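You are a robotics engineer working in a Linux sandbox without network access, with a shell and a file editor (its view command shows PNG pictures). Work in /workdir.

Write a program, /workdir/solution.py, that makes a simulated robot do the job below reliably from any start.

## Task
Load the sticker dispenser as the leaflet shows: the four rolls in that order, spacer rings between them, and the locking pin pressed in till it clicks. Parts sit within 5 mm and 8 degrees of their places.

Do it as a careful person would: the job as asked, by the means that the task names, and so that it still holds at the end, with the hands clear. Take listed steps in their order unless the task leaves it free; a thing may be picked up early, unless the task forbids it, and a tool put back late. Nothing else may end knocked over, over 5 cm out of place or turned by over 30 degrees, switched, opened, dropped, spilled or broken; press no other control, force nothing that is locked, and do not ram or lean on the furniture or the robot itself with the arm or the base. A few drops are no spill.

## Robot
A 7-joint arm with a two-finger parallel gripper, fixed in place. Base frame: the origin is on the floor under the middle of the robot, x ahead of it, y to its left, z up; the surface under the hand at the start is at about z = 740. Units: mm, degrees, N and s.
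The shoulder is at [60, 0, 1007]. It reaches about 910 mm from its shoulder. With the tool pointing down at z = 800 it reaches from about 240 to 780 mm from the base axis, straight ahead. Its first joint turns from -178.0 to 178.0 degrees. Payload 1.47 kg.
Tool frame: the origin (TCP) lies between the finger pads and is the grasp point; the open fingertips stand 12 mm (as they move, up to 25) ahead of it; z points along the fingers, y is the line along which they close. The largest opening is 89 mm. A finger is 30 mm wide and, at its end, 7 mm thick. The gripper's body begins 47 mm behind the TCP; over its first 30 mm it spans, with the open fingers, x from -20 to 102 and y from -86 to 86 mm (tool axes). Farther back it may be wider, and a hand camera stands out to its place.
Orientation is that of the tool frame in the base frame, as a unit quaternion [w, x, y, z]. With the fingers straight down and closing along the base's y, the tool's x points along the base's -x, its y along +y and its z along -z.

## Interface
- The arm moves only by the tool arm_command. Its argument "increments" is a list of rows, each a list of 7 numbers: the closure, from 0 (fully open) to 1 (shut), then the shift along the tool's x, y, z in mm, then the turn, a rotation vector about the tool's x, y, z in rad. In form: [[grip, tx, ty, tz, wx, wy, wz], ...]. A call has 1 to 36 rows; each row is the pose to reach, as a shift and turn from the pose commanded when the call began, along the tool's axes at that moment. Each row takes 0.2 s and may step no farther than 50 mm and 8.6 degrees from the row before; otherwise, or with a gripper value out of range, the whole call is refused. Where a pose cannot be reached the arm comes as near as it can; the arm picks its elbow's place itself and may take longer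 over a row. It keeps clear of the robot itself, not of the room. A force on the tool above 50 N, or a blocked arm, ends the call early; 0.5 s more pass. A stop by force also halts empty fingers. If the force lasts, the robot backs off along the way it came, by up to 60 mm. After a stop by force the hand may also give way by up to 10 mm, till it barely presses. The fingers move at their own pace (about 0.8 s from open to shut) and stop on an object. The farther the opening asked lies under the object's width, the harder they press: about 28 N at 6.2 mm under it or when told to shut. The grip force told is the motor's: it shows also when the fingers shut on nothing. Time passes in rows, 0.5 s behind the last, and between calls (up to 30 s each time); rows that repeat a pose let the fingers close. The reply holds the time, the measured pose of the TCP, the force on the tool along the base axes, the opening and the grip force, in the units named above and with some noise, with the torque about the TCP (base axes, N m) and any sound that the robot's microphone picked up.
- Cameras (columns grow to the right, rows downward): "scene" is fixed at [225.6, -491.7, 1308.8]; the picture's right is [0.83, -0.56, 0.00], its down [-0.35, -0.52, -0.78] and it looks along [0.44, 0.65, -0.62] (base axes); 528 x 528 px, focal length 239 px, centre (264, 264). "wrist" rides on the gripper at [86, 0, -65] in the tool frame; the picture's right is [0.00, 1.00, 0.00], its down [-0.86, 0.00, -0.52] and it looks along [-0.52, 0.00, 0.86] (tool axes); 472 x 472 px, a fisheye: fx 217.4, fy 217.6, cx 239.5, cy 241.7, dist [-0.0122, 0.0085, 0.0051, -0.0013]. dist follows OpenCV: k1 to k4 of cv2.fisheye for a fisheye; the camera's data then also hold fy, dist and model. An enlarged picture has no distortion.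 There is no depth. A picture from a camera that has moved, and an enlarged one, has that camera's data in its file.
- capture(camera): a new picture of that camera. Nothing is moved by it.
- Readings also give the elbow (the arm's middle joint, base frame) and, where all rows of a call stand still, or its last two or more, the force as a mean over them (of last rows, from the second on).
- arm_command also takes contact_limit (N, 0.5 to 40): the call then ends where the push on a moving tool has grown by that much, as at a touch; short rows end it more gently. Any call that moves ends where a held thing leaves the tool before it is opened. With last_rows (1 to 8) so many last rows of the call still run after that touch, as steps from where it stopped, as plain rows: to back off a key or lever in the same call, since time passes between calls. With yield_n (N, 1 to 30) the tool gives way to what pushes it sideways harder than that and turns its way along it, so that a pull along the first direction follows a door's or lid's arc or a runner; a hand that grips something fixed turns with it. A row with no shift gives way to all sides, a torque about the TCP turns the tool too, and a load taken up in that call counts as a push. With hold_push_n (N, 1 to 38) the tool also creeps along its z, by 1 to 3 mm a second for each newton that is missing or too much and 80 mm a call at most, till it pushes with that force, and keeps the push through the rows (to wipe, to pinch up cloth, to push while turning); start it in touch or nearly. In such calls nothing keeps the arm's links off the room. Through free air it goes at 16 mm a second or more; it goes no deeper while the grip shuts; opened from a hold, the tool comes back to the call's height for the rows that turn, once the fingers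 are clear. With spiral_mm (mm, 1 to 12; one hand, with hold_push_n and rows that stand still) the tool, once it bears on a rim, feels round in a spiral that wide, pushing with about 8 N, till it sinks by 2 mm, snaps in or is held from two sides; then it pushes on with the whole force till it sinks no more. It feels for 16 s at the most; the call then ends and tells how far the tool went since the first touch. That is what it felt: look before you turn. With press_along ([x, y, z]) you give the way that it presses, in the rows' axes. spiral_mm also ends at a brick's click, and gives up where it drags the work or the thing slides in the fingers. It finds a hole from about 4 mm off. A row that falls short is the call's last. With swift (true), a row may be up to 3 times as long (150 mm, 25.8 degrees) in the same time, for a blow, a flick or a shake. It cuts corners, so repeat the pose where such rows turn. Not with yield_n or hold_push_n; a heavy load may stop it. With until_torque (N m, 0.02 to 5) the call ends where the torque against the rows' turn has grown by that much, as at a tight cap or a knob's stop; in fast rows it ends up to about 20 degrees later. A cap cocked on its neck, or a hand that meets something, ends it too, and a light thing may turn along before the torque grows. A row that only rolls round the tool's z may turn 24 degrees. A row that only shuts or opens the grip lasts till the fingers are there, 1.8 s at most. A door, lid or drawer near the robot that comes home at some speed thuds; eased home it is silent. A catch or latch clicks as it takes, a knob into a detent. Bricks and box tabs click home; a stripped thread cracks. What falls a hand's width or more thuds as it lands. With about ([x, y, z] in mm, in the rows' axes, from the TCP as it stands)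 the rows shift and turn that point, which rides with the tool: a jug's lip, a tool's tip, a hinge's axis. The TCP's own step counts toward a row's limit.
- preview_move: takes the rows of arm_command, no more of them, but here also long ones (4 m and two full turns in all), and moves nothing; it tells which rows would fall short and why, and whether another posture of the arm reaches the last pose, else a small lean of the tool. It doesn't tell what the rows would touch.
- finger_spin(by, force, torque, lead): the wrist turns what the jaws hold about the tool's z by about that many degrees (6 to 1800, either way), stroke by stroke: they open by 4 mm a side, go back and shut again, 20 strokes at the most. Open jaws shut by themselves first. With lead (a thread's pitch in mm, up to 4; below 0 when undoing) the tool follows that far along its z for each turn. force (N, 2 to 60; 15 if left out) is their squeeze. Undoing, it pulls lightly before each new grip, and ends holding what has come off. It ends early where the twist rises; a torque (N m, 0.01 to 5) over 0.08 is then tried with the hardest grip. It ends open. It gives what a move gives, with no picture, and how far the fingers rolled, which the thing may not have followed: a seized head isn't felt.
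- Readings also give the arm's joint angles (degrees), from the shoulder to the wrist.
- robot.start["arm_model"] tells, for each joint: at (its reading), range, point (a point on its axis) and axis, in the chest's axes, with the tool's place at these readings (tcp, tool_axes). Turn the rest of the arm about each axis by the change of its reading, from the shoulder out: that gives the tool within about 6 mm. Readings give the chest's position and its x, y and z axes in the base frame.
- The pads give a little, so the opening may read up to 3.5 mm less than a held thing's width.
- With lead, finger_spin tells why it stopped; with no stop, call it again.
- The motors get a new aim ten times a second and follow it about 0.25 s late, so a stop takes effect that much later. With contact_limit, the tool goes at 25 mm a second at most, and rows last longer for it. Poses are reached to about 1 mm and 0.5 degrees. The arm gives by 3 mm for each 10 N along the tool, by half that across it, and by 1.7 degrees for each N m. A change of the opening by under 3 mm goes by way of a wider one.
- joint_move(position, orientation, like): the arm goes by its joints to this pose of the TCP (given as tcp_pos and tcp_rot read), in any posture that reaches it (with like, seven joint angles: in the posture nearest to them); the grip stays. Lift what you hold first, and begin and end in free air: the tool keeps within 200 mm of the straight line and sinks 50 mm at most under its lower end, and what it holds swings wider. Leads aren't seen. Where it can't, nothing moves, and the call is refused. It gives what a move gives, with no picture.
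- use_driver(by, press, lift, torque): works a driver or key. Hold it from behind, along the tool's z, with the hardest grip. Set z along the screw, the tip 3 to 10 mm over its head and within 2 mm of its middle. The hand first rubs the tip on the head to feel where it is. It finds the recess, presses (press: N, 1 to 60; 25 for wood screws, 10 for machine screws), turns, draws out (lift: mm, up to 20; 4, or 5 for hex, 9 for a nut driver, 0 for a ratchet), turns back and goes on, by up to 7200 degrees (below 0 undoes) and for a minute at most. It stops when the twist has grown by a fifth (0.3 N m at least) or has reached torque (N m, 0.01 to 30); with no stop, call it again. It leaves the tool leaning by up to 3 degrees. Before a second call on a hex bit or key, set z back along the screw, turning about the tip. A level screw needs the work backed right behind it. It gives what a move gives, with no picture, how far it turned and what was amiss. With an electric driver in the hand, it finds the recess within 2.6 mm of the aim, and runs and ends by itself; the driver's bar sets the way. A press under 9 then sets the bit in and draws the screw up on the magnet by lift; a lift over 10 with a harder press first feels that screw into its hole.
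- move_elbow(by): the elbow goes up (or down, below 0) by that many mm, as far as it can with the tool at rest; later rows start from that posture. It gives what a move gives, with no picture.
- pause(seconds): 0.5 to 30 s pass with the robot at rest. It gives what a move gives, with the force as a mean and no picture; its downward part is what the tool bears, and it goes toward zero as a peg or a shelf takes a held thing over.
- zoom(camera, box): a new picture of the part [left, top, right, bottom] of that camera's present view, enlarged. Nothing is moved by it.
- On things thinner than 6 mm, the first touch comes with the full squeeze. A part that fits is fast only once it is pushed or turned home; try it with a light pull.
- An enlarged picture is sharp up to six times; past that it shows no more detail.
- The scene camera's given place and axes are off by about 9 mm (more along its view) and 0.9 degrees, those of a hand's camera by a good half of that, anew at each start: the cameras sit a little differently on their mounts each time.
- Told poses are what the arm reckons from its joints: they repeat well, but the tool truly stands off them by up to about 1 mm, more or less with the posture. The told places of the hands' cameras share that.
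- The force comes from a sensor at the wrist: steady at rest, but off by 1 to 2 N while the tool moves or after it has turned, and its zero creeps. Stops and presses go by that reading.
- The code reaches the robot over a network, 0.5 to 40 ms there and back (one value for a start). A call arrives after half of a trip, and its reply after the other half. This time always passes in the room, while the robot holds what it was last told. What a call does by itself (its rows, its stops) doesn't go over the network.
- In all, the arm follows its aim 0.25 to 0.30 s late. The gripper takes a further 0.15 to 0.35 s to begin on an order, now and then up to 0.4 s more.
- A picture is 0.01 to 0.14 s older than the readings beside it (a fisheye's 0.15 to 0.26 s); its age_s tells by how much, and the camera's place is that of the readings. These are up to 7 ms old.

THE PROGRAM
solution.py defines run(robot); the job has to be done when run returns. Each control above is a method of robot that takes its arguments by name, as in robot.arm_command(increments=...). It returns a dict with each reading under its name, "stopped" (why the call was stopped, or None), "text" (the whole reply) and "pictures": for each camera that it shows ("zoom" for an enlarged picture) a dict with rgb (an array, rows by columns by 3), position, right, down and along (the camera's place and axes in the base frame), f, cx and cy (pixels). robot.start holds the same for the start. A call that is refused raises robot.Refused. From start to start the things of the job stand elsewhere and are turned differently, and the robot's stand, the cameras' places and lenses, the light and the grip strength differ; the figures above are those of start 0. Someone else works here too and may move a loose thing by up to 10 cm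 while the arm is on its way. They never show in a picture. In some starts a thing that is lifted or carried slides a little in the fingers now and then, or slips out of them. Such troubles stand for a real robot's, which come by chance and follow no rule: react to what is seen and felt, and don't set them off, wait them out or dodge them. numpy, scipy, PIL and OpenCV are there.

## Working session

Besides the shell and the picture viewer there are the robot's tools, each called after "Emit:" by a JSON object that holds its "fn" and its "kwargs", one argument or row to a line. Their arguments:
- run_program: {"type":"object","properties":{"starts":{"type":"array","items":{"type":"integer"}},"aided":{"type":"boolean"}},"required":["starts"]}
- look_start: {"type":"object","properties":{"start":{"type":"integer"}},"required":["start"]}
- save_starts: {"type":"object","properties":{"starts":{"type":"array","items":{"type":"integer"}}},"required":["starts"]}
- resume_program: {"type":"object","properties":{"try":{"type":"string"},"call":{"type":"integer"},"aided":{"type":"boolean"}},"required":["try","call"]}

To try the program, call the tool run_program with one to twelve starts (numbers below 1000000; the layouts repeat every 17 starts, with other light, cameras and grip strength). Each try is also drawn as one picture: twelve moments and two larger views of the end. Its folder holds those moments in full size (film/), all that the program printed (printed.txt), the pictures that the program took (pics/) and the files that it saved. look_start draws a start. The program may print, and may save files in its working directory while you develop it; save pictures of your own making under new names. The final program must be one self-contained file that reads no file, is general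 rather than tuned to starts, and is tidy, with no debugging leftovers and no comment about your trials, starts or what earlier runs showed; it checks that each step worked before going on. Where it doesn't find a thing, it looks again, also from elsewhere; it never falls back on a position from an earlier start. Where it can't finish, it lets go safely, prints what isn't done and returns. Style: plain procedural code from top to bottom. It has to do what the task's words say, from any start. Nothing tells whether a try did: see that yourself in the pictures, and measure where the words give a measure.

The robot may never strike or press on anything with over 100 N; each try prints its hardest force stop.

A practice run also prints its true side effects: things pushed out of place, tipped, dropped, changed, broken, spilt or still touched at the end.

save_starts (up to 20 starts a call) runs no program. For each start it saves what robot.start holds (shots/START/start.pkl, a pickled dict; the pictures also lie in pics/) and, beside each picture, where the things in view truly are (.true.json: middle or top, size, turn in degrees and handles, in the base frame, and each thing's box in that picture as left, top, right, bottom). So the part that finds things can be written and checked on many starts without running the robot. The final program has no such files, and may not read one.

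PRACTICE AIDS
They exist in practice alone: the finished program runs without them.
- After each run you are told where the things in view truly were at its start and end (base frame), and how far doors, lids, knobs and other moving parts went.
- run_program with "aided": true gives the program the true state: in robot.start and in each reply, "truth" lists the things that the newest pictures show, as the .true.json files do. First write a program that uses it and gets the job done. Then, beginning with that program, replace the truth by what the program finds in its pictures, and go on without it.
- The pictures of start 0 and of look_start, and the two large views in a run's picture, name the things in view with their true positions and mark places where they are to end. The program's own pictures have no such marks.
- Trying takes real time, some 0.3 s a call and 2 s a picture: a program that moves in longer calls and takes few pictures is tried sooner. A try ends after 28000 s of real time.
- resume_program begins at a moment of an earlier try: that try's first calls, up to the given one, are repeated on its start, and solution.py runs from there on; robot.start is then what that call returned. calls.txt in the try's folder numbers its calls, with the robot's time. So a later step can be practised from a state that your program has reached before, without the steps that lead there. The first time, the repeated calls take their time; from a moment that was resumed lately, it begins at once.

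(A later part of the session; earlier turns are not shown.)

```bash
cd /workdir && cat src/p3*.py src/p4*.py
```

```text
# ---------------------------------------------------------------- searching the table

def solids_of(*names):
    """The solids of those things whose places are known, as they stand in the room."""
    return [solid for name in names if name in world["places"]
            for solid in placed(shape_of(name)["faces"], world["places"][name])]


def others_than(*names):
    return {name: pose for name, pose in world["places"].items() if name not in names}


def plan(views, colour, height, others=()):
    """A colour's mask as a map of the places at a height over the table, each from its nearest views.

    What is seen against one of the other things, or is hidden by it, is left out.
    """
    points = GRID + Z * (world["table"] + height)
    total, weights = 0, 1e-6
    for view in views:
        pixels, eye = project(view, points), camera_of(view)[:3, 3]
        seen = in_picture(view, pixels) & (np.linalg.norm(points - eye, axis=-1) < 900)
        feet = eye + (points[seen] - eye) * (eye[2] - world["table"]) / (eye[2] - points[0, 0, 2])
        seen[seen] = ~hidden(feet, eye, view["hand"] + list(others), -4)
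        weight = seen * (400 / np.linalg.norm(points - eye, axis=-1)) ** 8
        total, weights = total + weight * sample(layer(view, colour), pixels), weights + weight
    return (total / weights).astype(np.float32)


def map_table(views):
    """Mark on the map the table top, fading toward its rim, and how much bare table lies round each place."""
    patch = cv2.morphologyEx((plan(views, "table", 0) > 0.5).astype(np.uint8), cv2.MORPH_OPEN, np.ones((5, 5)))
    border = max(cv2.findContours(patch, cv2.RETR_EXTERNAL, cv2.CHAIN_APPROX_SIMPLE)[0], key=cv2.contourArea)
    top = cv2.fillConvexPoly(np.zeros_like(patch), cv2.convexHull(border), 1)
    world["table top"] = (cv2.distanceTransform(top, cv2.DIST_L2, 3) * GRID_STEP / 40 - 0.75).clip(0, 1)
    world["room"] = cv2.distanceTransform(patch & top, cv2.DIST_L2, 3) * GRID_STEP


def peaks(chart, size, count):
    """The places of the map's highest bumps of about that size."""
    chart, places = cv2.GaussianBlur(chart, (0, 0), size / 2 / GRID_STEP), []
    while len(places) < count and chart.max() > 0.08:
        places.append(GRID[np.unravel_index(chart.argmax(), chart.shape)] + Z * world["table"])
        chart[np.linalg.norm(GRID[..., :2] - places[-1][:2], axis=-1) < 1.5 * size] = 0
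    return places


def nearest_views(views, place, count):
    showing = [view for view in views if in_picture(view, project(view, place))]
    return sorted(showing or views, key=lambda view: -pixels_per_mm(view, place))[:count]


def settle_upright(shape, guesses, views, span, others=()):
    """Close in on a thing that stands on the table, from rough guesses; give its support and pose."""
    rough = sweep(shape, guesses, [span * X, span * Y], span / 5, views, others)
    turned = [pose @ frame(turn(Z * angle)) for _, pose in rough for angle in (-6, -3, 0, 3, 6)]
    fine = sweep(shape, turned, [span / 4 * X, span / 4 * Y], 3, views, others)
    return best_fit(shape, [pose for _, pose in fine], views, (8, 5, 3, 2), (10, 10, 3, 0, 0, 5), others)


def search_leaflet(views):
    """The leaflet is the large white thing that stands on the table and faces the robot."""
    fits = []
    for seed in peaks(plan(views, "white", 20) * world["table top"], 100, 2):
        guesses = [frame(turn(Z * (bearing(seed) - 90 + angle)), seed) for angle in range(-50, 51, 10)]
        near = nearest_views(views, seed, 2)
        rough = sweep(SHAPES["leaflet"], guesses, [210 * X, 210 * Y], 18, near)
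        pose = settle_upright(SHAPES["leaflet"], [pose for _, pose in rough], near, 40)[1]
        slid = sweep(SHAPES["leaflet"], [pose], [300 * pose[:3, 0]], 4, near)[0][1]
        fits.append(settle_upright(SHAPES["leaflet"], [slid], near, 20))
    return max(fits, key=lambda fit: fit[0], default=(0, None))


def search_dispenser(views):
    """The dispenser is the large grey thing; what is already on its rod counts as part of it."""
    load = [(shape_of(name)["points"] + [x, 0, ROD_HEIGHT], shape_of(name)["colours"][0])
            for name, x in world["loaded"].items()]
    shape, others, fits = dispenser_shape(*load), solids_of("leaflet"), []
    for seed in peaks(plan(views, "grey", 25, others) * world["table top"], 80, 2):
        guesses = [frame(turn(Z * angle), seed) for angle in range(0, 360, 15)]
        fits.append(settle_upright(shape, guesses, nearest_views(views, seed, 2), 45, others))
    return max(fits, key=lambda fit: fit[0], default=(0, None))


def fit_disc(kind, place, span, views, others, tilts=(0, 90)):
    """Find a disc within a span round a place; give its support and pose.

    tilts are the slopes of its axis to be tried: 0 on its rim, 90 on a face.
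    """
    shape, guesses = SHAPES[kind], []
    for tilt in tilts:
        height = 6 + shape["radius"] * np.cos(np.radians(tilt)) + shape["half"] * np.sin(np.radians(tilt))
        angles = {0: range(0, 180, 12), 90: (0,)}.get(tilt, range(0, 360, 20))
        middle = [place[0], place[1], world["table"] + height]
        guesses += [frame(turn(Z * angle) @ turn(-Y * tilt), middle) for angle in angles]
    rough = sweep(shape, guesses, [span * X, span * Y], 3.5, views, others, 4)
    return best_fit(shape, [pose for _, pose in rough], views, (5, 4, 3, 2, 1.5, 1), (5, 5, 5, 6, 6, 6), others)


def search_discs(kind, views):
    """The likely poses of discs of a kind that are not yet on the rod, the likeliest first."""
    shape, others = SHAPES[kind], solids_of("leaflet", "dispenser", *world["loaded"])
    tall = solids_of("leaflet", *world["loaded"]) + solids_of("dispenser")[1:]
    chart = np.maximum(*(plan(views, shape["colours"][0], height, tall) for height in (15, 40)))
    found = []
    for seed in peaks(chart * np.sqrt(world["table top"]), 24, 9 if kind == "ring" else 3):
        near = nearest_views(views, seed, 2)
        pose = fit_disc(kind, seed, 24, near, others)[1]
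        score = rate(shape, pose, np.zeros((1, 3)), near, 3, others)[0]
        if all(distance(pose, other) > 15 for _, other in found):
            found.append((score, pose))
    return sorted(found, key=lambda entry: -entry[0])


def turn_core_forward(pose, views, others):
    """Point a roll's x out of the face that shows its cardboard core; the other face is plain."""
    circle = lathe([(0, 1)], sides=24)
    evidence = 0.0
    for view, side in product(views, (-1, 1)):
        eye = camera_of(view)[:3, 3]
        facing = side * pose[:3, 0] @ unit(eye - apply(pose, side * 12 * X))
        core, rest = (apply(pose, side * 12 * X + radius * circle) for radius in (14.7, 20))
        seen = in_picture(view, project(view, core)) & ~hidden(core, eye, view["hand"] + others)
        if facing > 0.15 and seen.sum() > 5:
            inner, outer = (np.array(tints(sample(view["image"], project(view, ring[seen])))) for ring in (core, rest))
            evidence += side * facing * (np.median(np.linalg.norm((inner - outer)[:2], axis=0)) - 0.1)
            #D dbg('core', side, facing, np.median(np.linalg.norm((inner - outer)[:2], axis=0)))
    return pose if evidence >= 0 else pose @ frame(turn(Z * 180))


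def slide_cradle(name, pose, span, views, others):
    """Settle where a cradle ends and which way round it stands; give its support and pose."""
    both = [pose, pose @ frame(turn(Z * 180))]
    guesses = [guess for _, guess in sweep(SHAPES[name], both, [span * pose[:3, 0], 4 * pose[:3, 1]], 3, views, others)]
    return best_fit(SHAPES[name], guesses, views, (5, 4, 3, 2, 1.5), (6, 6, 0.5, 0, 0, 2), others)


def place_cradles(views):
    """Note where the wooden things stand: the rolls' long cradle and the rings' short tray."""
    world["places"] = others_than("cradle", "tray")
    others = solids_of(*world["places"])
    wood = plan(views, "wood", 8, others) * world["table top"]
    patches = cv2.morphologyEx((wood > 0.4).astype(np.uint8), cv2.MORPH_CLOSE, np.ones((7, 7)))
    borders = sorted(cv2.findContours(patches, cv2.RETR_EXTERNAL, cv2.CHAIN_APPROX_NONE)[0], key=cv2.contourArea)
    boxes = sorted(map(cv2.minAreaRect, borders[-2:]), key=lambda entry: -max(entry[1]))
    for name, (middle, (length, width), angle) in zip(("cradle", "tray"), boxes):
        seed = GRID[0, 0] + [middle[0] * GRID_STEP, middle[1] * GRID_STEP, world["table"]]
        guesses = [frame(turn(Z * (angle + 90 * (length < width) + more)), seed) for more in range(-12, 13, 6)]
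        near = nearest_views(views, seed, 2)
        share, pose = slide_cradle(name, settle_upright(SHAPES[name], guesses, near, 30, others)[1], 60, near, others)
        #D dbg(name, share, pose[:3, 3], bearing(pose[:, 0]))
        if share > 0.25:
            world["places"][name] = pose


def search_pin(views):
    """The places of small black spots with table or wood all round them, the clearest first."""
    others, charts = solids_of("leaflet", "dispenser", *world["loaded"]), []
    for height in 12, 35, 58:
        around = cv2.GaussianBlur(plan(views, "table", height) + plan(views, "wood", height), (0, 0), 25 / GRID_STEP)
        charts.append(3 * plan(views, "black", height, others) * around.clip(0, 1) ** 3)
    return peaks(np.maximum.reduce(charts) * np.sqrt(world["table top"]), 20, 4)


def locate_head(place, span, views):
    """The point within a span round a place at which the pictures agree on a dark, colourless spot."""
    ticks, votes = np.arange(-span, span + 1, span / 20), []
    points = box(place[0] + ticks, place[1] + ticks, [0]) + np.outer(world["table"] + np.arange(8, 70, 2), Z)[:, None]
    for view in views:
        scale, pixels = pixels_per_mm(view, place), project(view, points)
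        dark = -tints(view["image"])[2].astype(np.float32)
        spot = cv2.GaussianBlur(dark, (0, 0), 6 * scale) - cv2.GaussianBlur(dark, (0, 0), 16 * scale)
        votes.append(sample(spot * layer(view, "steel", 6 * scale), pixels) * in_picture(view, pixels))
    agreed = np.sqrt(np.clip(votes, 0, None)).sum(0)
    return points[np.unravel_index(agreed.argmax(), agreed.shape)]


def fit_pin(place, span, views, others):
    """Find the pin within a span round a place, standing on its tip or lying; give its support and pose."""
    shape, head = SHAPES["pin"], locate_head(place, span, views)
    if head[2] > world["table"] + 42:
        guesses, leeway = [along(-Z, head)], (3, 3, 3, 1, 1, 0)
    else:
        guesses = [along(heading(angle) + rise * Z, head) for angle in range(0, 360, 6) for rise in (-0.3, -0.1, 0.1, 0.3)
                   if head[2] + PIN_TIP * rise > world["table"] - 6]
        leeway = (3, 3, 3, 5, 5, 5)
    rough = sweep(shape, guesses, [2 * X, 2 * Y, 4 * Z], 2, views, others, 4)
    return best_fit(shape, [pose for _, pose in rough], views, (4, 3, 2, 1.5, 1, 1), leeway, others)


def read_order(leaflet, view):
    """The rolls' colours in the leaflet's view from above, from the upright on, and how clear they are."""
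    shares = {}
    for slot, colour in product(range(4), ROLLS):
        patch = [(74.5 + 21.7 * slot + x) * X + v * SHEET_UP for x, v in product((-3, 0, 3), range(38, 59, 4))]
        shares[slot, colour] = sample(layer(view, colour), project(view, apply(leaflet, patch))).mean()
    order = max(permutations(ROLLS), key=lambda order: sum(shares[entry] for entry in enumerate(order)))
    return order, min(shares[entry] for entry in enumerate(order))


# ---------------------------------------------------------------- moving

def note(reply):
    """Keep the readings of a reply, and the commanded pose in step with them."""
    w, x, y, z = reply["tcp_rot"]
    arm["tool"] = frame(Rotation.from_quat([x, y, z, w]).as_matrix(), reply["tcp_pos"])
    arm.update(opening=reply["grip_width"], force=np.array(reply["wrist_force"]), joints=reply["joint angles"])
    arm["clicked"] = arm.get("clicked") or "snap" in str(reply.get("heard"))
    arm.setdefault("aim", arm["tool"])
    return reply


def between(a, b, share):
    return frame(turn(share * turn_of(b[:3, :3] @ a[:3, :3].T)) @ a[:3, :3], a[:3, 3] + share * (b - a)[:3, 3])


def apart(a, b):
    """How far two poses are apart; a degree counts as 2 mm."""
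    return max(distance(a, b), 2 * np.linalg.norm(turn_of(a[:3, :3].T @ b[:3, :3])))


def line(start, goal, step):
    count = max(1, int(np.ceil(max(distance(start, goal) / step, apart(start, goal) / max(step, 15)))))
    return [between(start, goal, (k + 1) / count) for k in range(count)]


def send(poses, opening=None, **options):
    """Run through the poses; give the reason if the arm stopped on its way."""
    if opening is not None:
        arm["grip"] = float(np.clip(1 - opening / FULL_OPENING, 0, 1))
    for first in range(0, len(poses), 36):
        start, chunk = arm["aim"], poses[first:first + 36]
        steps = [inverse(start) @ pose for pose in chunk]
        rows = [[arm["grip"], *step[:3, 3].tolist(), *np.radians(turn_of(step[:3, :3])).tolist()] for step in steps]
        reply = note(arm["robot"].arm_command(increments=rows, **options))
        arm["aim"] = chunk[-1]
        if reply["stopped"] or apart(arm["aim"], arm["tool"]) > 4 and first + 36 >= len(poses):
            way = [pose for a, b in zip([start] + chunk, chunk) for pose in line(a, b, 0.25)]
            nearest = min(way, key=lambda pose: distance(pose, arm["tool"]))
            arm["aim"] = nearest if apart(nearest, arm["tool"]) < 2 else arm["tool"]
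            return reply["stopped"] or "out of reach"
    return None


def rest(poses):
    """Run through the poses in free air and come to rest."""
    stopped = send(poses + poses[-1:] * 2)
    arm["aim"] = between(arm["aim"], arm["tool"], 0.3)
    if stopped:
        raise Trouble(f"a move ended early ({stopped})")


def move(goal, step=20):
    rest(line(arm["aim"], goal, step))


def feel(goal, limit, step=5.0):
    """Go straight to the goal, but end at a touch; tell whether the goal was reached."""
    return not send(line(arm["aim"], goal, step), contact_limit=limit)


def set_opening(opening):
    send([arm["aim"]], opening)


def posture(pose):
    """With the elbow up: the wrist's distance from the shoulder, and the angles of the last two joints."""
    ahead = pose[:3, 2]
    flange = forearm = pose[:3, 3] - WRIST_LENGTH * ahead - SHOULDER
    for _ in range(4):
        offset = unit(forearm - (forearm @ ahead) * ahead)
        wrist = flange - WRIST_OFFSET * offset
        stretch = np.linalg.norm(wrist)
        corner = (FOREARM ** 2 + stretch ** 2 - UPPER_ARM ** 2) / (2 * FOREARM * stretch)
        forearm = turn(unit(np.cross(Z, wrist)) * (np.degrees(np.arccos(min(corner, 1))) + FOREARM_BEND)) @ wrist
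    bend = angle_between(forearm, ahead) * np.sign(np.cross(forearm, ahead) @ np.cross(Z, wrist))
    return stretch, bend, np.degrees(np.arctan2(-offset @ pose[:3, 1], offset @ pose[:3, 0]))


def reachable(pose, spare=6):
    """Can the arm take the pose with something to spare, in mm of stretch and half as many degrees?"""
    stretch, bend, roll = posture(pose)
    return 240 < stretch < UPPER_ARM + FOREARM - 8 - spare and 7 + spare / 2 < bend < 165 and abs(roll) < 166 - spare / 2


def clearance(pose, opening, places=None, held=None):
    """About how near the hand, with what it holds, comes to the table and the known things."""
    movers = [(hand_shape(round(opening)), pose)] + ([(shape_of(held[0]), pose @ held[1])] if held else [])
    gaps = [apply(at, shape["points"])[:, 2].min() - world["table"] for shape, at in movers]
    for name, place in (world["places"] if places is None else places).items():
        if distance(pose, place) < 150 + 2 * np.abs(shape_of(name)["points"]).max():
            gaps += [gap(shape, at, shape_of(name), place) for shape, at in movers]
    return min(gaps)


def lifted(pose, height=CARRY_HEIGHT):
    return shifted(pose, Z * max(world["table"] + height - pose[2, 3], 0))


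def way_out(pose, backward=True):
    """Poses that lead from the work up to carrying height, at first straight back or upward between the pads."""
    direction = -pose[:3, 2] if backward else unit(Z - pose[:3, 1] * pose[2, 1])
    way = [shifted(pose, length * direction) for length in (0, 12, 30, 60)]
    return way + [lifted(way[-1])]


def follow(way, step=20):
    rest([pose for a, b in zip([arm["aim"]] + way, way) for pose in line(a, b, step)])


def ease_in(goal, direction, near):
    """Push the held part straight on to the goal, giving way sideways where it binds.

    A firm stop within the distance near of the goal ends it. Gives how far the hand stays short.
    """
    free, stuck = arm["force"], 0
    length = left = (goal - arm["tool"])[:3, 3] @ direction
    marks = [length]
    while marks[-1] > 0:
        marks.append(max(0, marks[-1] - (1 if marks[-1] < 6 else 2 if marks[-1] > length - 24 or marks[-1] < 11 else 5)))
    for _ in range(25):
        ahead = [mark for mark in marks if mark < (goal - arm["aim"])[:3, 3] @ direction - 0.3] or [0]
        stopped = send([shifted(goal, -mark * direction) for mark in ahead], contact_limit=3.5)
        if stopped and holding():
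            send([shifted(arm["aim"], direction)] * 3)
        before, left, push = left, (goal - arm["tool"])[:3, 3] @ direction, arm["force"] - free
        against, stuck = -push @ direction, stuck + 1 if left > before - 0.5 else 0
        #D dbg('ease', float(left), float(against), push + against * direction, bool(stopped))
        if not stopped or not holding() or stuck > 2 or left < near and against > 3:
            break
        goal = shifted(goal, np.clip(0.2 * (push + against * direction), -0.7, 0.7))
    return left


def holding():
    return arm["held"] is not None and arm["opening"] > 1.5


def polar(pose):
    """A pose as azimuth, radius and height about the first joint, the tool's spin, and its lean."""
    out = pose[:3, 3] - SHOULDER
    local = turn(-Z * bearing(out)) @ pose[:3, :3]
    lean, roll = turn_onto(-Z, local[:, 2]), posture(pose)[2]
    spin = wrap(bearing(lean.T @ local[:, 0]) + roll) - roll
    return np.array([bearing(out), np.hypot(out[0], out[1]), pose[2, 3], spin, *turn_of(lean)])


def from_polar(azimuth, radius, height, spin, *lean):
    """Without spin and lean the fingers point down, with the camera on the side away from the robot."""
    rotation = turn(Z * azimuth) @ turn(lean) @ turn(Z * spin) @ turn(X * 180)
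    return frame(rotation, SHOULDER * [1, 1, 0] + radius * heading(azimuth) + height * Z)


def travel(goal):
    """Swing to a pose above the work, drawing in and rising on the way where something stands too near."""
    first, last, ways = polar(arm["aim"]), polar(goal), []
    for inward, upward in (0, 0), (25, 15), (60, 30), (120, 50), (200, 80):
        dense = [from_polar(*(first + (last - first) * s + np.sin(np.pi * s) ** 0.6
                              * np.array([0, -inward, upward, 0, 0, 0, 0]))) for s in np.linspace(0, 1, 300)]
        way = [arm["aim"]]
        for pose, following in zip(dense, dense[1:]):
            if distance(way[-1], following) > 30 or apart(frame(way[-1][:3, :3]), frame(following[:3, :3])) > 16:
                way += line(way[-1], pose, 30) if distance(way[-1], pose) > 30 else [pose]
        way.append(goal)
        gaps = [clearance(pose, arm["opening"], held=arm["held"]) for pose in way]
        short = max(0, max(posture(pose)[0] for pose in way) - (UPPER_ARM + FOREARM - 8))
        ways.append((min(gaps) - min(25, gaps[0], gaps[-1]) - short, way[1:]))
        if ways[-1][0] > -2:
            break
    rest(max(ways, key=lambda entry: entry[0])[1])
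    if abs(arm["joints"][2]) > 30:
        note(arm["robot"].move_elbow(by=200))


def look_from(eye, spin=0, pitch=0):
    """Bring the camera to the eye's place, or as near to it as reach and room allow."""
    azimuth, radius = bearing(eye - SHOULDER), np.linalg.norm((eye - SHOULDER)[:2])
    for inward, tilt in product(range(0, 400, 20), sorted((0, 12, 24, 36), key=lambda tilt: abs(tilt - pitch))):
        pose = from_polar(azimuth, max(radius, 380) - inward, eye[2], spin, 0, 0, 0) @ frame(turn(Y * tilt))
        pose = shifted(pose, -pose[:3, :3] @ world["mount"][:3, 3])
        pose[2, 3] = max(pose[2, 3], world["table"] + CARRY_HEIGHT)
        if reachable(pose) and clearance(pose, arm["opening"], held=arm["held"]) > 15:
            return travel(pose)
    raise Trouble("there is no place to look from")


def look_at(point, spin, pitch=0, away=250):
    """Bring the point into the middle of the picture."""
    look_from(point + away * turn(Z * (bearing(point - SHOULDER) + spin)) @ turn(Y * (31 - pitch)) @ Z, spin, pitch)


def snapshot():
    return make_view(arm["robot"].capture(camera="wrist")["pictures"]["wrist"], arm["opening"])


def close_up(point, radius):
    """An enlarged picture of what lies within the radius round the point."""
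    lens = world["lens"] | {"tool": arm["tool"]}
    limits = np.array(lens["image"].shape[1::-1])
    half = np.clip(lens["f"] * np.arctan(radius * pixels_per_mm(lens, point) / lens["f"]), 40, limits.min() / 2 - 1)
    middle = np.clip(project(lens, point), half, limits - half)
    corners = [int(value) for value in (*(middle - half), *(middle + half))]
    return make_view(arm["robot"].zoom(camera="wrist", box=corners)["pictures"]["zoom"], arm["opening"])
```

```bash
cd /workdir && cat src/p5*.py src/p6*.py
```

```text
# ---------------------------------------------------------------- getting to know the table

def begin(robot):
    arm.clear()
    world.clear()
    arm.update(robot=robot, grip=0.0, held=None)
    note(robot.start)
    picture = robot.start["pictures"]["wrist"]
    mount = inverse(arm["tool"]) @ camera_pose(picture)
    world.update({"told mount": mount, "mount": mount, "table": 740.0, "places": {}, "loaded": {}})
    world["lens"] = make_view(picture, arm["opening"])


def unfold(pose):
    """Go to a pose by the joints, so that the elbow is up and the wrist untwisted."""
    x, y, z, w = Rotation.from_matrix(pose[:3, :3]).as_quat().tolist()
    try:
        note(arm["robot"].joint_move(position=pose[:3, 3].tolist(), orientation=[w, x, y, z],
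                                     like=[float(polar(pose)[0]), -15, 0, 110, 0, 45, 0]))
    except arm["robot"].Refused:
        return
    arm["aim"] = pose if apart(pose, arm["tool"]) < 2 else arm["tool"]


def survey_pose(azimuth, attempt=0):
    return from_polar(azimuth, 460 + 50 * (attempt % 2), world["table"] + 320, 0, 0, -22, 0)


def survey(attempt=0):
    """Pictures of the whole table; each further attempt looks from other places."""
    azimuths = np.arange(-80, 50, 30) + (0, 15, -15)[attempt % 3]
    views = []
    for azimuth in azimuths[::1 if polar(arm["aim"])[0] < azimuths.mean() else -1]:
        travel(survey_pose(azimuth, attempt))
        views.append(snapshot())
    if "table colour" not in world:
        learn_table_colour(np.vstack([view["image"] for view in views]))
    map_table(views)
    return views


def set_dispenser(pose):
    """Note where the dispenser stands; what is on its rod goes with it."""
    world["places"]["dispenser"] = pose
    for name, x in world["loaded"].items():
        world["places"][name] = on_rod(x)


def on_rod(x):
    return world["places"]["dispenser"] @ frame(place=(x, 0, ROD_HEIGHT))


def calibrate():
    """Look at the dispenser from several sides to learn how the camera really sits on the hand."""
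    pose, views, told = world["places"]["dispenser"], [], world["mount"]
    middle = pose[:3, 3] + 40 * Z
    for spin, pitch in (100, 0), (0, 0), (0, 36), (-70, 24), (-100, 0):
        look_at(middle, spin, pitch, 260)
        views.append(close_up(middle, 155))
    pose = refine(SHAPES["dispenser"], shifted(pose, Z * (world["table"] - pose[2, 3])), views,
                  (25, 18, 12, 8, 5, 3, 2, 1.5, 1, 1), (10, 10, 0.3, 0, 0, 3), calibrate=True)
    shares = [support(SHAPES["dispenser"], pose, [view]) for view in views]
    #D dbg('calibrated', np.array(shares), (inverse(told) @ world["mount"])[:3, 3], pose[:3, 3], bearing(pose[:, 0]))
    if min(shares) < 0.5:
        world["mount"] = told
        raise Trouble("the looks at the dispenser do not agree")
    set_dispenser(pose)


def read_leaflet(views):
    """The parts in the order in which they go on the rod."""
    for side in 0, -90, 90:
        leaflet = world["places"]["leaflet"]
        panel = apply(leaflet, 126 * X + 47 * SHEET_UP)
        look_from(panel + leaflet[:3, :3] @ [side, -150, 250], 0, 36)
        views = views + [snapshot()]
        leaflet = refine(SHAPES["leaflet"], leaflet, nearest_views(views, panel, 3), (12, 8, 5, 3, 2),
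                         (10, 10, 3, 0, 0, 3), solids_of("dispenser"))
        world["places"]["leaflet"] = leaflet
        order, clearness = read_order(leaflet, close_up(panel, 90))
        #D dbg('order', order, float(clearness))
        if clearness > 0.5:
            return [order[0], "ring 1", order[1], "ring 2", order[2], "ring 3", order[3]]
    raise Trouble("the leaflet cannot be read")


def get_bearings():
    """Find the leaflet, the dispenser and the parts; give the parts' order."""
    for attempt in range(4):
        try:
            world["places"].clear()
            views = survey(attempt)
            for name, search in ("leaflet", search_leaflet), ("dispenser", search_dispenser):
                share, pose = search(views)
                #D dbg(name, share, pose if pose is None else pose[:3, 3])
                if share < 0.3:
                    raise Trouble(f"the {name} is not in sight")
                world["places"][name] = pose
            calibrate()
            order = read_leaflet(views)
            place_discs(order, views, [])
            return order
        except Trouble as trouble:
            print("Looking again:", trouble)
    raise Trouble("the dispenser and its leaflet were not found")


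def place_discs(names, views, ruled_out):
    """Note the likeliest places of the discs that are not yet on the rod."""
    names = [name for name in names if name not in world["loaded"]]
    for kind in set(map(kind_of, names)):
        found = [pose for score, pose in search_discs(kind, views)
                 if score > 0.2 and all(kind != other or distance(pose, wrong) > 15 for other, wrong in ruled_out)]
        for name in [name for name in names if kind_of(name) == kind]:
            world["places"].pop(name, None)
            if found:
                world["places"][name] = found.pop(0)
                #D dbg(name, world["places"][name][:3, 3], world["places"][name][:3, 0])


def held_solids():
    return placed(shape_of(arm["held"][0])["faces"], arm["tool"] @ arm["held"][1]) if arm["held"] else []


def check_dispenser(views):
    """Refit the dispenser where it was last seen; tell whether the newest view still shows it about there."""
    shape, pose = SHAPES["dispenser"], world["places"]["dispenser"]
    others = solids_of("leaflet", *world["loaded"]) + held_solids()
    guesses = [pose, sweep(shape, [pose], [8 * pose[:3, 0], 5 * pose[:3, 1]], 1.5, views, others)[0][1]]
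    fit = best_fit(shape, guesses, views, (4, 3, 2, 1.5, 1), (4, 4, 0, 0, 0, 2), others, enough=0.2)[1]
    share = support(shape, fit, views[-1:], others, 0.1)
    #D dbg('dispenser', share, (inverse(pose) @ fit)[:3, 3], wrap(bearing(fit[:, 0]) - bearing(pose[:, 0])))
    if share > 0.5:
        set_dispenser(fit)
    return share > 0.5


def find_dispenser():
    """Search for the dispenser after it has been moved."""
    for attempt in range(3):
        share, pose = search_dispenser(survey(attempt))
        if share > 0.3:
            set_dispenser(shifted(pose, Z * (world["table"] - pose[2, 3])))
            look_at(pose[:3, 3] + 40 * Z, 0, 24, 260)
            if check_dispenser([close_up(pose[:3, 3] + 40 * Z, 155)]):
                return
    raise Trouble("the dispenser is not to be found")


def look_at_disc(name):
    """Look at both faces of a disc where it was last seen; give its pose if it is there."""
    kind, pose, others = kind_of(name), world["places"][name], solids_of(*others_than(name))
    for _ in range(2):
        middle, axis, views = pose[:3, 3], heading(bearing(pose[:, 0])), []
        for side in sorted((-axis, axis), key=lambda side: side @ (pose - arm["aim"])[:3, 3]):
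            look_from(middle + 215 * Z + 105 * side, np.clip(wrap(bearing(side) - bearing(middle - SHOULDER)), -60, 60))
            views.append(close_up(middle, 65))
        share, pose = fit_disc(kind, middle, 20, views, others)
        if share < 0.6:
            leaning = fit_disc(kind, middle, 20, views, others, (15, 30, 45, 60, 75))
            share, pose = leaning if leaning[0] > share + 0.05 else (share, pose)
        score = rate(SHAPES[kind], pose, np.zeros((1, 3)), views, 3, others)[0]
        #D dbg('look', name, share, score, pose[:3, 3], pose[:3, 0])
        if share < 0.3 or score < 0.3:
            return None
        if np.linalg.norm(pose[:3, 3] - middle) < 20 and (abs(pose[:3, 0] @ axis) > 0.8 or abs(pose[2, 0]) > 0.5):
            break
    pose = along(pose[:3, 0], pose[:3, 3])
    return pose if kind == "ring" else turn_core_forward(pose, views, others)


def find_disc(name, order):
    """Look where the disc was last seen, and failing that over the whole table."""
    ruled_out = []
    for attempt in range(6):
        if name in world["places"]:
            pose = look_at_disc(name)
            if pose is not None:
                world["places"][name] = pose
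                return
            ruled_out.append((kind_of(name), world["places"].pop(name)))
        views = survey(attempt)
        place_discs(order, views, ruled_out)
        place_cradles(views)
    raise Lost(f"the part '{name}' is not to be found")


def look_at_pin(place, span):
    """Look closely round a place from three sides; give the pin's pose if it is there."""
    for _ in range(2):
        views = []
        for spin in (-110, 0, 110)[::1 if polar(arm["aim"])[3] < 0 else -1]:
            look_at(place, spin)
            views.append(close_up(place, span + 35))
        if "cradle" in world["places"]:
            cradle, others = world["places"]["cradle"], solids_of(*others_than("cradle", "pin"))
            share, fit = slide_cradle("cradle", cradle, 30, views, others)
            #D dbg('cradle', share, (inverse(cradle) @ fit)[:3, 3])
            world["places"]["cradle"] = fit if share > 0.2 else cradle
        share, pose = fit_pin(place, span, views, solids_of(*others_than("pin")))
        #D dbg('look pin', share, pose[:3, 3], pose[:3, 0])
        if share > 0.4 and np.linalg.norm((pose[:3, 3] - place)[:2]) < 35:
            return pose
        if share < 0.25:
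            return None
        place, span = pose[:3, 3], 30
    return None


def find_pin():
    """Look where the pin was last seen, and failing that at the black spots on the table and on the dispenser's plate."""
    last = world["places"].pop("pin", None)
    pose = None if last is None else look_at_pin(last[:3, 3], 40)
    for attempt in range(3):
        if pose is not None:
            world["places"]["pin"] = pose
            return
        views = survey(attempt)
        place_cradles(views)
        spots = [(place + 30 * Z, 45) for place in search_pin(views)]
        plate = [(apply(world["places"]["dispenser"], (x, 0, 20)), 80) for x in (70, -50)]
        for place, span in spots[:1] + plate[:1] + spots[1:] + plate[1:]:
            pose = look_at_pin(place, span)
            if pose is not None:
                break
    if pose is None:
        raise Lost("the pin is not to be found")
    world["places"]["pin"] = pose


# ---------------------------------------------------------------- gripping and putting down
# A seat is the pose of a part in the tool frame.

def seat_at(angle, x, z, shift=0.0):
    """The part's axis runs at the angle from the tool's x toward its z, and passes (x, z) at shift from its middle."""
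    rotation = turn(-Y * angle) @ turn(X * (180 if abs(wrap(angle)) < 90 else 0))
    return frame(rotation, (x, 0, z)) @ frame(place=-shift * X)


def working_seats(name):
    """Seats from which a part can go straight to the rod, each with its cost and the width gripped.

    A disc's leading face stands clear of the fingers, so that it can be pushed up to its neighbour.
    """
    half, width = shape_of(name)["half"], 2 * shape_of(name)["radius"]
    if name != "pin":
        return [(depth + 0.7 * abs(pitch) + 9 * (side == 0), seat_at(side + pitch, 0, depth, 16.5 - half), width)
                for side, pitch, depth in product((0, 180), (0, 6, -6, 12, 18, 24, 30), (2, 6, 10))]
    upright = [(depth + abs(pitch), seat_at(90 + pitch, 0, depth), width) for pitch in (0, 10, 20, 30) for depth in (8, 13)]
    slanting = [(30 + z - x / 2 + 1.2 * abs(angle - 42), seat_at(angle, x, z), width)
                for angle in (42, 32, 52) for x, z in ((0, 12), (-4, 15), (0, 19), (-7, 18), (-4, 20), (6, 20), (-10, 15))]
    return upright + slanting


def other_seats(name):
    """Seats that serve to fetch a part from where it lies awkwardly."""
    width = 2 * shape_of(name)["radius"]
    if name != "pin":
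        return [(z - x / 2, seat_at(angle, x, z), width) for angle in range(-215, 145, 15)
                for x, z in ((0, 4), (0, 11), (-6, 10), (-10, 10), (-11, 13), (-11, 15), (0, 17))]
    holds = (0, width, 0), (-10, width, 4), (28, 10, 8), (36, 10, 10), (43, 6, 12), (50, 6, 16)
    return [(cost + z, seat_at(angle, 0, z, shift), width) for shift, width, cost in holds
            for angle in (0, 20, -20, 40, 180, 200, 160) for z in (15, 18, 21)]


def plan_grip(name, seats, serves, obstacles, spare):
    """The plainest free grip on a part whose seat serves for what comes next, or None."""
    shape, pose = shape_of(name), world["places"][name]
    ends = [pose] + ([pose @ frame(turn(Z * 180))] if kind_of(name) == "ring" else [])
    rolled = [end @ frame(turn(X * roll)) for end in ends for roll in range(0, 360, 6)]
    outward, choices, served = unit((pose[:3, 3] - SHOULDER) * [1, 1, 0]), [], {}
    for (k, (cost, seat, _)), part in product(enumerate(seats), rolled):
        grasp = part @ inverse(seat)
        lean, skew = np.degrees([np.arccos(np.clip(-grasp[2, 2], -1, 1)), abs(grasp[2, 1])])
        if lean < 62 and skew < 20:
            choices.append((cost + lean / 2 + skew - grasp[:3, 0] @ outward, k, part, grasp))
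    standing = name != "pin" and abs(pose[2, 0]) < 0.2
    floor = pose[2, 3] - shape["radius"] + 6.2 if standing else world["table"] + 1.2
    for play, (_, k, part, grasp) in product((17, 7), sorted(choices, key=lambda choice: choice[0])):
        _, seat, width = seats[k]
        if (served.get(k) is False or apply(grasp, hand_shape(round(width))["points"])[:, 2].min() < floor
                or not reachable(grasp, spare) or clearance(grasp, width + play, obstacles) < 1.2
                or clearance(grasp, width, obstacles) < 1.2):
            continue
        for backward in True, False:
            way = way_out(grasp, backward)
            if all(reachable(at, spare) and clearance(at, width + play, obstacles) > least
                   for at, least in zip(way[1:], (1.5, 3, 6, 10))):
                served[k] = served.get(k) or serves(seat) is not None
                if served[k]:
                    #D dbg('grip', name, k, seat[:3, 0], seat[:3, 3], play, backward, spare, float(angle_between(grasp[:3, 2], -Z)))
                    return {"part": part, "seat": seat, "width": width, "opening": width + play, "backward": backward}
    return None


def choose_grip(name, plan_use):
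    """A grip that leads straight to the rod, else one to put the part down better, else any."""
    known = others_than(name)
    for obstacles in known, {key: pose for key, pose in known.items() if key not in ("cradle", "tray")}:
        for seats, serves, spare in ((working_seats(name), lambda seat: plan_use(seat, 14), 14),
                                     (working_seats(name), lambda seat: plan_use(seat, 4), 2),
                                     (other_seats(name), lambda seat: plan_laying(name, seat, (0,)), 2),
                                     (other_seats(name), lambda seat: True, 0)):
            grip = plan_grip(name, seats, serves, obstacles, spare)
            if grip:
                return grip
    raise Trouble(f"there is no way to grip the part '{name}'")


def realigned(pose, fit):
    """The fitted pose with the first pose's turn about the part's own axis."""
    return frame(turn_onto(pose[:3, 0], fit[:3, 0]) @ pose[:3, :3], fit[:3, 3])


def refit_part(name, pose, span):
    """Look whether the part is still within a span of its pose; give its pose as now seen."""
    shape, others = shape_of(name), solids_of(*others_than(name))
    view = close_up(apply(pose, shape["points"].mean(0)), 48)
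    guesses = [pose, sweep(shape, [pose], [span * X, span * Y], 2, [view], others)[0][1]]
    share, fit = best_fit(shape, guesses, [view], (3, 2, 1.5, 1), (4, 4, 0.6, 1, 1, 3), others, enough=0.4)
    #D dbg('refit', name, share, (fit - pose)[:3, 3], angle_between(pose[:3, 0], fit[:3, 0]))
    if share < 0.36:
        raise Trouble(f"the part '{name}' is not where it was")
    return realigned(pose, fit)


def close_on(name, grip):
    """Bring the fingers round a part, looking again on the way, and close them."""
    pose, hand = grip["part"], inverse(grip["seat"])
    way = way_out(pose @ hand, grip["backward"])
    travel(way[-1])
    set_opening(grip["opening"])
    move(way[-2], 30)
    pose = refit_part(name, pose, 8)
    way = way_out(pose @ hand, grip["backward"])
    move(between(way[0], way[-2], 0.9))
    arm["way out"] = way[-2]
    if not any(feel(way[0], 5) for _ in range(2)):
        raise Trouble(f"the fingers met something on their way to the part '{name}'")
    seen = refit_part(name, pose, 6)
    if distance(seen, pose) > 2:
        feel(seen @ hand, 5, 2)
    set_opening(0)
    arm["held"] = name, grip["seat"]
    del world["places"][name]
    if not -5 < arm["opening"] - grip["width"] < 5:
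        set_opening(grip["opening"])
        arm["held"], world["places"][name] = None, seen
        raise Trouble(f"the fingers did not close well on the part '{name}'")


def pick_up(name, plan_use):
    grip = choose_grip(name, plan_use)
    close_on(name, grip)
    upward = way_out(arm["aim"], False)
    free = all(clearance(pose, grip["width"], held=arm["held"]) > 0 for pose in upward[2:])
    way = upward if free else way_out(arm["aim"], grip["backward"])
    rest(line(way[0], way[1], 6) + line(way[1], way[3], 20) + line(way[3], way[4], 20))


def check_held(others=()):
    """See how the part sits in the fingers now: it may have slid and turned between the pads."""
    name, axes = arm["held"][0], arm["tool"][:3, :3]
    shape, pose = shape_of(name), arm["tool"] @ arm["held"][1]
    view = close_up(apply(pose, shape["points"].mean(0)), 48)
    for swing, span in (24, 13), (90, 22):
        turned = [frame(turn(axes[:, 1] * angle) @ pose[:3, :3], pose[:3, 3]) for angle in range(-swing, swing + 1, 6)]
        rough = sweep(shape, turned, [span * axes[:, 0], span * axes[:, 2]], 2, [view], others, 4)
        share, fit = best_fit(shape, [pose] + [guess for _, guess in rough], [view], (3, 2, 1.5, 1, 1),
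                              (3, 1, 3, 0.7, 4, 0.7), others, axes)
        #D dbg('held', name, share, axes.T @ (fit - pose)[:3, 3], axes.T @ turn_of(turn_onto(pose[:3, 0], fit[:3, 0])))
        if share > 0.45:
            arm["held"] = name, inverse(arm["tool"]) @ realigned(pose, fit)
            return True
    return False


def let_go():
    """Open the fingers by enough, and draw them back."""
    set_opening(arm["opening"] + 17)
    arm["held"] = None
    follow(way_out(arm["aim"])[3:])


def bare_spot():
    """A place on the table with room round it, at a handy distance and not far from the hand."""
    radius = np.linalg.norm((GRID - SHOULDER)[..., :2], axis=-1)
    errand = np.linalg.norm((GRID - arm["aim"][:3, 3])[..., :2], axis=-1)
    merit = np.minimum(world["room"], 140) - 0.06 * errand - np.maximum(abs(radius - 480) - 90, 0)
    return GRID[np.unravel_index(merit.argmax(), merit.shape)] + Z * world["table"]


def plan_laying(name, seat, tilts):
    """The tool's pose that rests the part on bare table with its axis at one of the tilts, or None."""
    shape, spot = shape_of(name), bare_spot()
    for tilt, angle in product(tilts, (90, -90, 60, -60, 30, -30, 120, -120, 0, 150, -150, 180)):
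        part = frame(turn(Z * (bearing(spot - SHOULDER) + angle)) @ turn(Y * tilt), spot)
        tool = shifted(part, Z * (shape["half"] if tilt else shape["radius"])) @ inverse(seat)
        way = way_out(tool) + [lifted(tool)]
        if (tool[2, 2] < -0.45 and clearance(tool, 2 * shape["radius"], others_than(name)) > 1
                and all(reachable(pose, 10) and clearance(pose, 76, others_than(name)) > 1 for pose in way[1:])):
            return tool
    return None


def lay_down():
    """Put the held part down on bare table, if possible so that it is easy to grip anew."""
    name, seat = arm["held"]
    tool = plan_laying(name, seat, (0,) if name == "pin" else (0, 90, -90))
    if tool is None:
        spot = bare_spot()
        tool = frame(turn(Z * bearing(spot - SHOULDER)) @ turn(X * 180), spot + 20 * Z)
    travel(lifted(tool))
    move(shifted(tool, 45 * Z))
    for _ in range(2):
        feel(shifted(tool, -3 * Z), 3, 2.5)
    world["places"][name] = arm["tool"] @ seat
    let_go()


def recover():
    """After a mishap: open the fingers if they are empty, and rise clear of the work."""
    if arm["held"] and not holding():
        arm["held"] = None
        set_opening(30)
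    if arm["aim"][2, 3] < world["table"] + CARRY_HEIGHT - 5:
        back = arm.pop("way out", None)
        if back is not None and distance(back, arm["aim"]) < 65:
            send(line(arm["aim"], back, 15))
        send(line(arm["aim"], lifted(arm["aim"]), 15))
```

```bash
cd /workdir && cat src/p7*.py; ls; ls runs 2>/dev/null | tail -20; ls dev
```

```text
# ---------------------------------------------------------------- rolls and rings onto the rod

def entry_of(name):
    return ROD_TIP + shape_of(name)["half"] + 12


def rod_pose(seat, x, roll):
    """The tool's pose with a disc at x on the rod."""
    return on_rod(x) @ frame(turn(X * roll)) @ inverse(seat)


def plan_threading(name, x, seat, spare):
    """The least roll about the rod at which the hand can push the disc to x, or nearly, and how far; or None."""
    opening = 2 * shape_of(name)["radius"] + 17
    fixed = {key: world["places"][key] for key in ("leaflet", "dispenser")}
    for roll in 0, 8, -8, 16, -16, 24, -24, 32, -32:
        start, end = rod_pose(seat, entry_of(name), roll), rod_pose(seat, x, roll)
        way = [start, lifted(start, CARRY_HEIGHT + 20), end, *way_out(end)[3:]]
        if (start[2, 2] < -0.7 and all(reachable(pose, spare) for pose in way)
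                and all(clearance(pose, opening, {"leaflet": fixed["leaflet"]}) > 8 + spare / 2 for pose in way)):
            for stop in np.arange(x, x + 12, 1.5):
                if clearance(rod_pose(seat, stop, roll), opening, fixed) > 1.5:
                    return roll, stop
    return None


def thread_disc(name, x):
    """Carry the held disc to the rod's tip, line it up by sight and push it on; tell whether its seat allowed that."""
    entry = entry_of(name)
    for _ in range(3):
        threading = plan_threading(name, x, arm["held"][1], 0)
        if threading is None:
            return False
        travel(lifted(rod_pose(arm["held"][1], entry, threading[0]), CARRY_HEIGHT + 20))
        above = close_up(apply(on_rod(25), -40 * Z), 125)
        if check_dispenser([above]):
            break
        find_dispenser()
    threading = check_held() and plan_threading(name, x, arm["held"][1], 0)
    if not threading:
        return False
    roll, stop = threading
    world["at the rod"] = name
    move(shifted(rod_pose(arm["held"][1], entry, roll), 50 * Z))
    if not any(feel(rod_pose(arm["held"][1], entry, roll), 8) for _ in range(2)):
        raise Trouble("the way to the rod's tip is blocked")
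    if not (check_held(solids_of("dispenser")) and check_dispenser([above, close_up(on_rod(30)[:3, 3], 90)])):
        raise Trouble(f"the part '{name}' is not lined up with the rod")
    start, end = (rod_pose(arm["held"][1], at, roll) for at in (entry, stop - 1))
    move(start)
    left = ease_in(end, -on_rod(0)[:3, 0], 8)
    if holding() and left > 12:
        any(feel(start, 8) for _ in range(3))
        raise Trouble(f"the part '{name}' does not go on the rod")
    if not holding():
        raise Trouble(f"the part '{name}' has left the fingers")
    let_go()
    return True


def place_on_rod(name, x, view):
    """Where on the rod, from x out, the picture shows the disc; None if it does not."""
    shape, others = shape_of(name), solids_of(*others_than(name))
    pose = shifted(on_rod((x + ROD_TIP) / 2), -1.3 * Z)
    guesses = [shifted(on_rod(x), -1.3 * Z), sweep(shape, [pose], [((ROD_TIP - x) / 2 + 4) * pose[:3, 0]], 2, [view], others)[0][1]]
    share, fit = best_fit(shape, guesses, [view], (3, 2, 1.5, 1), (3, 1, 0.3, 0, 1.5, 1.5), others, pose[:3, :3], 0.4)
    score = rate(shape, fit, np.zeros((1, 3)), [view], 2, others)[0]
    place = (inverse(on_rod(0)) @ fit)[:3, 3]
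    #D dbg('on rod', name, share, score, place, x)
    return place[0] if share > 0.35 and score > 0.25 and place[0] > x - 5 and np.linalg.norm(place[1:]) < 5 else None


def look_at_rod(name, x):
    """Look along the rod from its tip; give the disc's place on it, or None."""
    for turned in 0, 50, -50:
        middle = on_rod((x + ROD_TIP) / 2)[:3, 3]
        spin = wrap(bearing(on_rod(0)[:, 0]) + turned - bearing(middle - SHOULDER))
        look_from(middle + 170 * Z + 110 * heading(bearing(on_rod(0)[:, 0]) + turned), np.clip(spin, -120, 120))
        view = close_up(middle, 125)
        if not check_dispenser([view]):
            find_dispenser()
        elif (at := place_on_rod(name, x, view)) is not None:
            return at
    return None


def push_home(name, at, x):
    """Grip a disc that hangs short of its place on the rod, and slide it there."""
    world["places"][name] = shifted(on_rod(at), -1.3 * Z)
    grip = plan_grip(name, working_seats(name), lambda seat: plan_threading(name, x, seat, 0), others_than(name), 0)
    if grip is None:
        raise Trouble(f"the part '{name}' cannot be gripped on the rod")
    close_on(name, grip)
    ease_in(shifted(arm["aim"], (x - 1 - at) * on_rod(0)[:3, 0]), -on_rod(0)[:3, 0], 4)
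    let_go()


def load_disc(name, x, order):
    """A disc may stay a little short of its place where the next one will push it on."""
    slack = 2.5 if name == order[-1] else 14
    for _ in range(12):
        try:
            if not holding() and world.get("at the rod") == name:
                at = look_at_rod(name, x)
                if at is not None and at < x + slack:
                    world["loaded"] |= {name: x}
                    return set_dispenser(world["places"]["dispenser"])
                if at is not None:
                    push_home(name, at, x)
                    continue
                world["at the rod"] = None
            if not holding():
                find_disc(name, order)
                pick_up(name, lambda seat, spare: plan_threading(name, x, seat, spare))
            if not thread_disc(name, x):
                lay_down()
        except Trouble as trouble:
            print("Trying again:", trouble)
            recover()
    raise Lost(f"the part '{name}' is not on the rod")


def places_on_rod(order):
    widths = np.array([12.0 if kind_of(name) == "ring" else 25.0 for name in order])
    return dict(zip(order, ROD_ROOT + np.cumsum(widths) - widths / 2))


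# ---------------------------------------------------------------- the pin

def pin_in_hole(depth, spin=0):
    """The pin's pose with its tip that deep in the rod's hole."""
    return on_rod(ROD_HOLE) @ frame(turn(Z * spin) @ turn(Y * 90), Z * (ROD_RADIUS + PIN_TIP - depth))


def plan_pinning(seat, spare):
    """The turn about the hole at which the hand can start the pin in it, the camera best toward the rod's tip; or None."""
    def camera_side(spin):
        return abs(bearing((inverse(on_rod(ROD_HOLE)) @ pin_in_hole(0, spin) @ inverse(seat) @ world["mount"])[:3, 3]))

    if apply(inverse(seat), hand_corners(18)[0])[:, 0].min() > HEAD_HALF - 6:
        return None
    for spin in sorted(range(0, 360, 12), key=camera_side):
        way = way_out(pin_in_hole(PIN_START, spin) @ inverse(seat))
        way.append(shifted(way[0], (PIN_START + 45) * Z))
        if all(reachable(pose, spare) and clearance(pose, 36, others_than("pin")) > 3 + spare / 4 for pose in way):
            return spin
    return None


def start_pin():
    """Carry the held pin over the hole, line it up by sight and ease it in; tell whether its seat allowed that."""
    for _ in range(3):
        spin = plan_pinning(arm["held"][1], 0)
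        if spin is None:
            return False
        travel(pin_in_hole(-45, spin) @ inverse(arm["held"][1]))
        above = close_up(apply(on_rod(40), -30 * Z), 110)
        if check_dispenser([above]):
            break
        find_dispenser()
    spin = plan_pinning(arm["held"][1], 0) if check_held() else None
    if spin is None:
        return False
    world["at the rod"] = "pin"
    move(pin_in_hole(-22, spin) @ inverse(arm["held"][1]))
    if not any(feel(pin_in_hole(-8, spin) @ inverse(arm["held"][1]), 5, 2.5) for _ in range(2)):
        raise Trouble("the way to the hole is blocked")
    if not (check_held() and check_dispenser([above, close_up(pin_in_hole(PIN_TIP)[:3, 3], 45)])):
        raise Trouble("the pin is not lined up with the hole")
    sight = unit((camera_of(arm) - pin_in_hole(0))[:3, 3] * [1, 1, 0])
    for toward, beside in (0, 0), (1.6, 0), (-1.6, 0), (3.2, 0), (-3.2, 0), (0, 1.6), (0, -1.6):
        hand = inverse(arm["held"][1])
        start, end = (shifted(pin_in_hole(depth, spin) @ hand, toward * sight + beside * np.cross(Z, sight))
                      for depth in (-4, PIN_START))
        move(start, 5)
        left = ease_in(end, -Z, 4)
        if not holding():
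            raise Trouble("the pin has left the fingers")
        if left < 5:
            let_go()
            return True
        move(shifted(arm["aim"], (PIN_START + 4 - left) * Z), 5)
    raise Trouble("the pin does not go into its hole")


def pin_depth(view):
    """How deep the picture shows the pin standing in its hole; None if it does not."""
    shape, others, pose = SHAPES["pin"], solids_of(*others_than("pin")), pin_in_hole(18)
    guesses = [guess for _, guess in sweep(shape, [pose], [11 * Z], 1, [view], others)]
    share, fit = best_fit(shape, guesses, [view], (2, 1.5, 1, 1), (0.5, 0.5, 3, 2, 2, 0), others, enough=0.4)
    #D dbg('in hole', share, (pin_in_hole(0) - fit)[:3, 3], fit[:3, 0])
    return (pin_in_hole(0) - fit)[2, 3] if share > 0.36 else None


def pressing_pose(depth):
    """The tool's pose with the shut fingertips on the head of the pin at that depth."""
    top = apply(pin_in_hole(depth), -HEAD_HALF * X)
    azimuth, toward_tip = bearing(top - SHOULDER), bearing(on_rod(0)[:, 0])
    for lean, turned in product((0, 8, 16, 24), (60, -60, 90, -90, 30, -30, 0, 120, -120)):
        rotation = from_polar(azimuth, 0, 0, wrap(toward_tip + turned - azimuth), 0, -lean, 0)[:3, :3]
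        tips = box((-12, 12), (-7, 7), (tip_reach(0),)) @ rotation.T
        pose = frame(rotation, top - tips[tips[:, 2] < tips[:, 2].min() + 1].mean(0))
        if all(reachable(at, 8) and clearance(at, 0, others_than("pin")) > 6 for at in (shifted(pose, h * Z) for h in (-8, 50))):
            return pose
    raise Trouble("the pin's head is out of reach")


def press_pin():
    """If the pin stands in its hole, press it home with the shut fingertips; tell whether it is home."""
    home = pressing_pose(PIN_HOME)
    travel(shifted(home, 50 * Z))
    set_opening(30)
    if not check_dispenser([close_up(apply(on_rod(40), -30 * Z), 110)]):
        find_dispenser()
        raise Trouble("the dispenser has moved")
    if pin_depth(close_up(pin_in_hole(18)[:3, 3], 48)) is None:
        return False
    set_opening(0)
    home, arm["clicked"] = pressing_pose(PIN_HOME), False
    for force in 16, 24, 34:
        move(shifted(home, 24 * Z))
        feel(shifted(home, -(3 + 0.35 * force) * Z), force, 1.5)
        short = (arm["tool"] - home)[2, 3]
        #D dbg('press', float(short), arm["force"], arm["clicked"])
        if arm["clicked"] or short < 1.5 and force > 20:
            break
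    move(shifted(home, 50 * Z))
    set_opening(30)
    depth = pin_depth(close_up(pin_in_hole(PIN_HOME)[:3, 3], 48))
    if depth is None or depth < PIN_HOME - 4 or not arm["clicked"] and short > 1.5:
        raise Trouble("the pin did not click home")
    return True


def load_pin():
    for _ in range(12):
        try:
            if not holding() and world.get("at the rod") == "pin":
                if press_pin():
                    return
                world["at the rod"] = None
            if not holding():
                find_pin()
                pick_up("pin", plan_pinning)
            if not start_pin():
                lay_down()
        except Trouble as trouble:
            print("Trying again:", trouble)
            recover()
    raise Lost("the pin is not home")


# ---------------------------------------------------------------- the job

def stand_down():
    """Put down what is still held, and leave the hand well clear."""
    try:
        recover()
        if holding():
            lay_down()
        move(lifted(arm["aim"], CARRY_HEIGHT + 70))
    except (Trouble, arm["robot"].Refused) as trouble:
        print("The hand could not be cleared:", trouble)


def run(robot):
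    begin(robot)
    missing = ["the rolls", "the spacer rings", "pin"]
    try:
        unfold(survey_pose(-80 if polar(arm["aim"])[0] < -20 else 40))
        order = get_bearings()
        missing = order + ["pin"]
        for name, x in places_on_rod(order).items():
            load_disc(name, x, order)
            missing.remove(name)
        load_pin()
        print("Done:", ", ".join(order), "and the pin are in place.")
    except (Lost, Trouble, robot.Refused) as trouble:
        print(f"Not done: {trouble}. Still to be put on: {', '.join(missing)}.")
    stand_down()
dev
pics
runs
shots
solution.py
src
start0
012_start25
012_start27
012_start28
012_start29
012_start31
012_start32
012_start33
013_start34
014_start35
014_start36
014_start37
014_start38
014_start39
014_start40
014_start41
014_start42
015_start51
015_start53
015_start55
015_start56
build.sh
col.py
collect.py
discfits.pkl
drop.py
geo.py
geo1.py
geo2.py
lib0.py
logtail.py
mont.py
mounts.pkl
off.py
par1.pkl
pinfits.pkl
refit.py
src_ctx2
stats.py
t_col.py
tr.py
trouble.py
util.py
```

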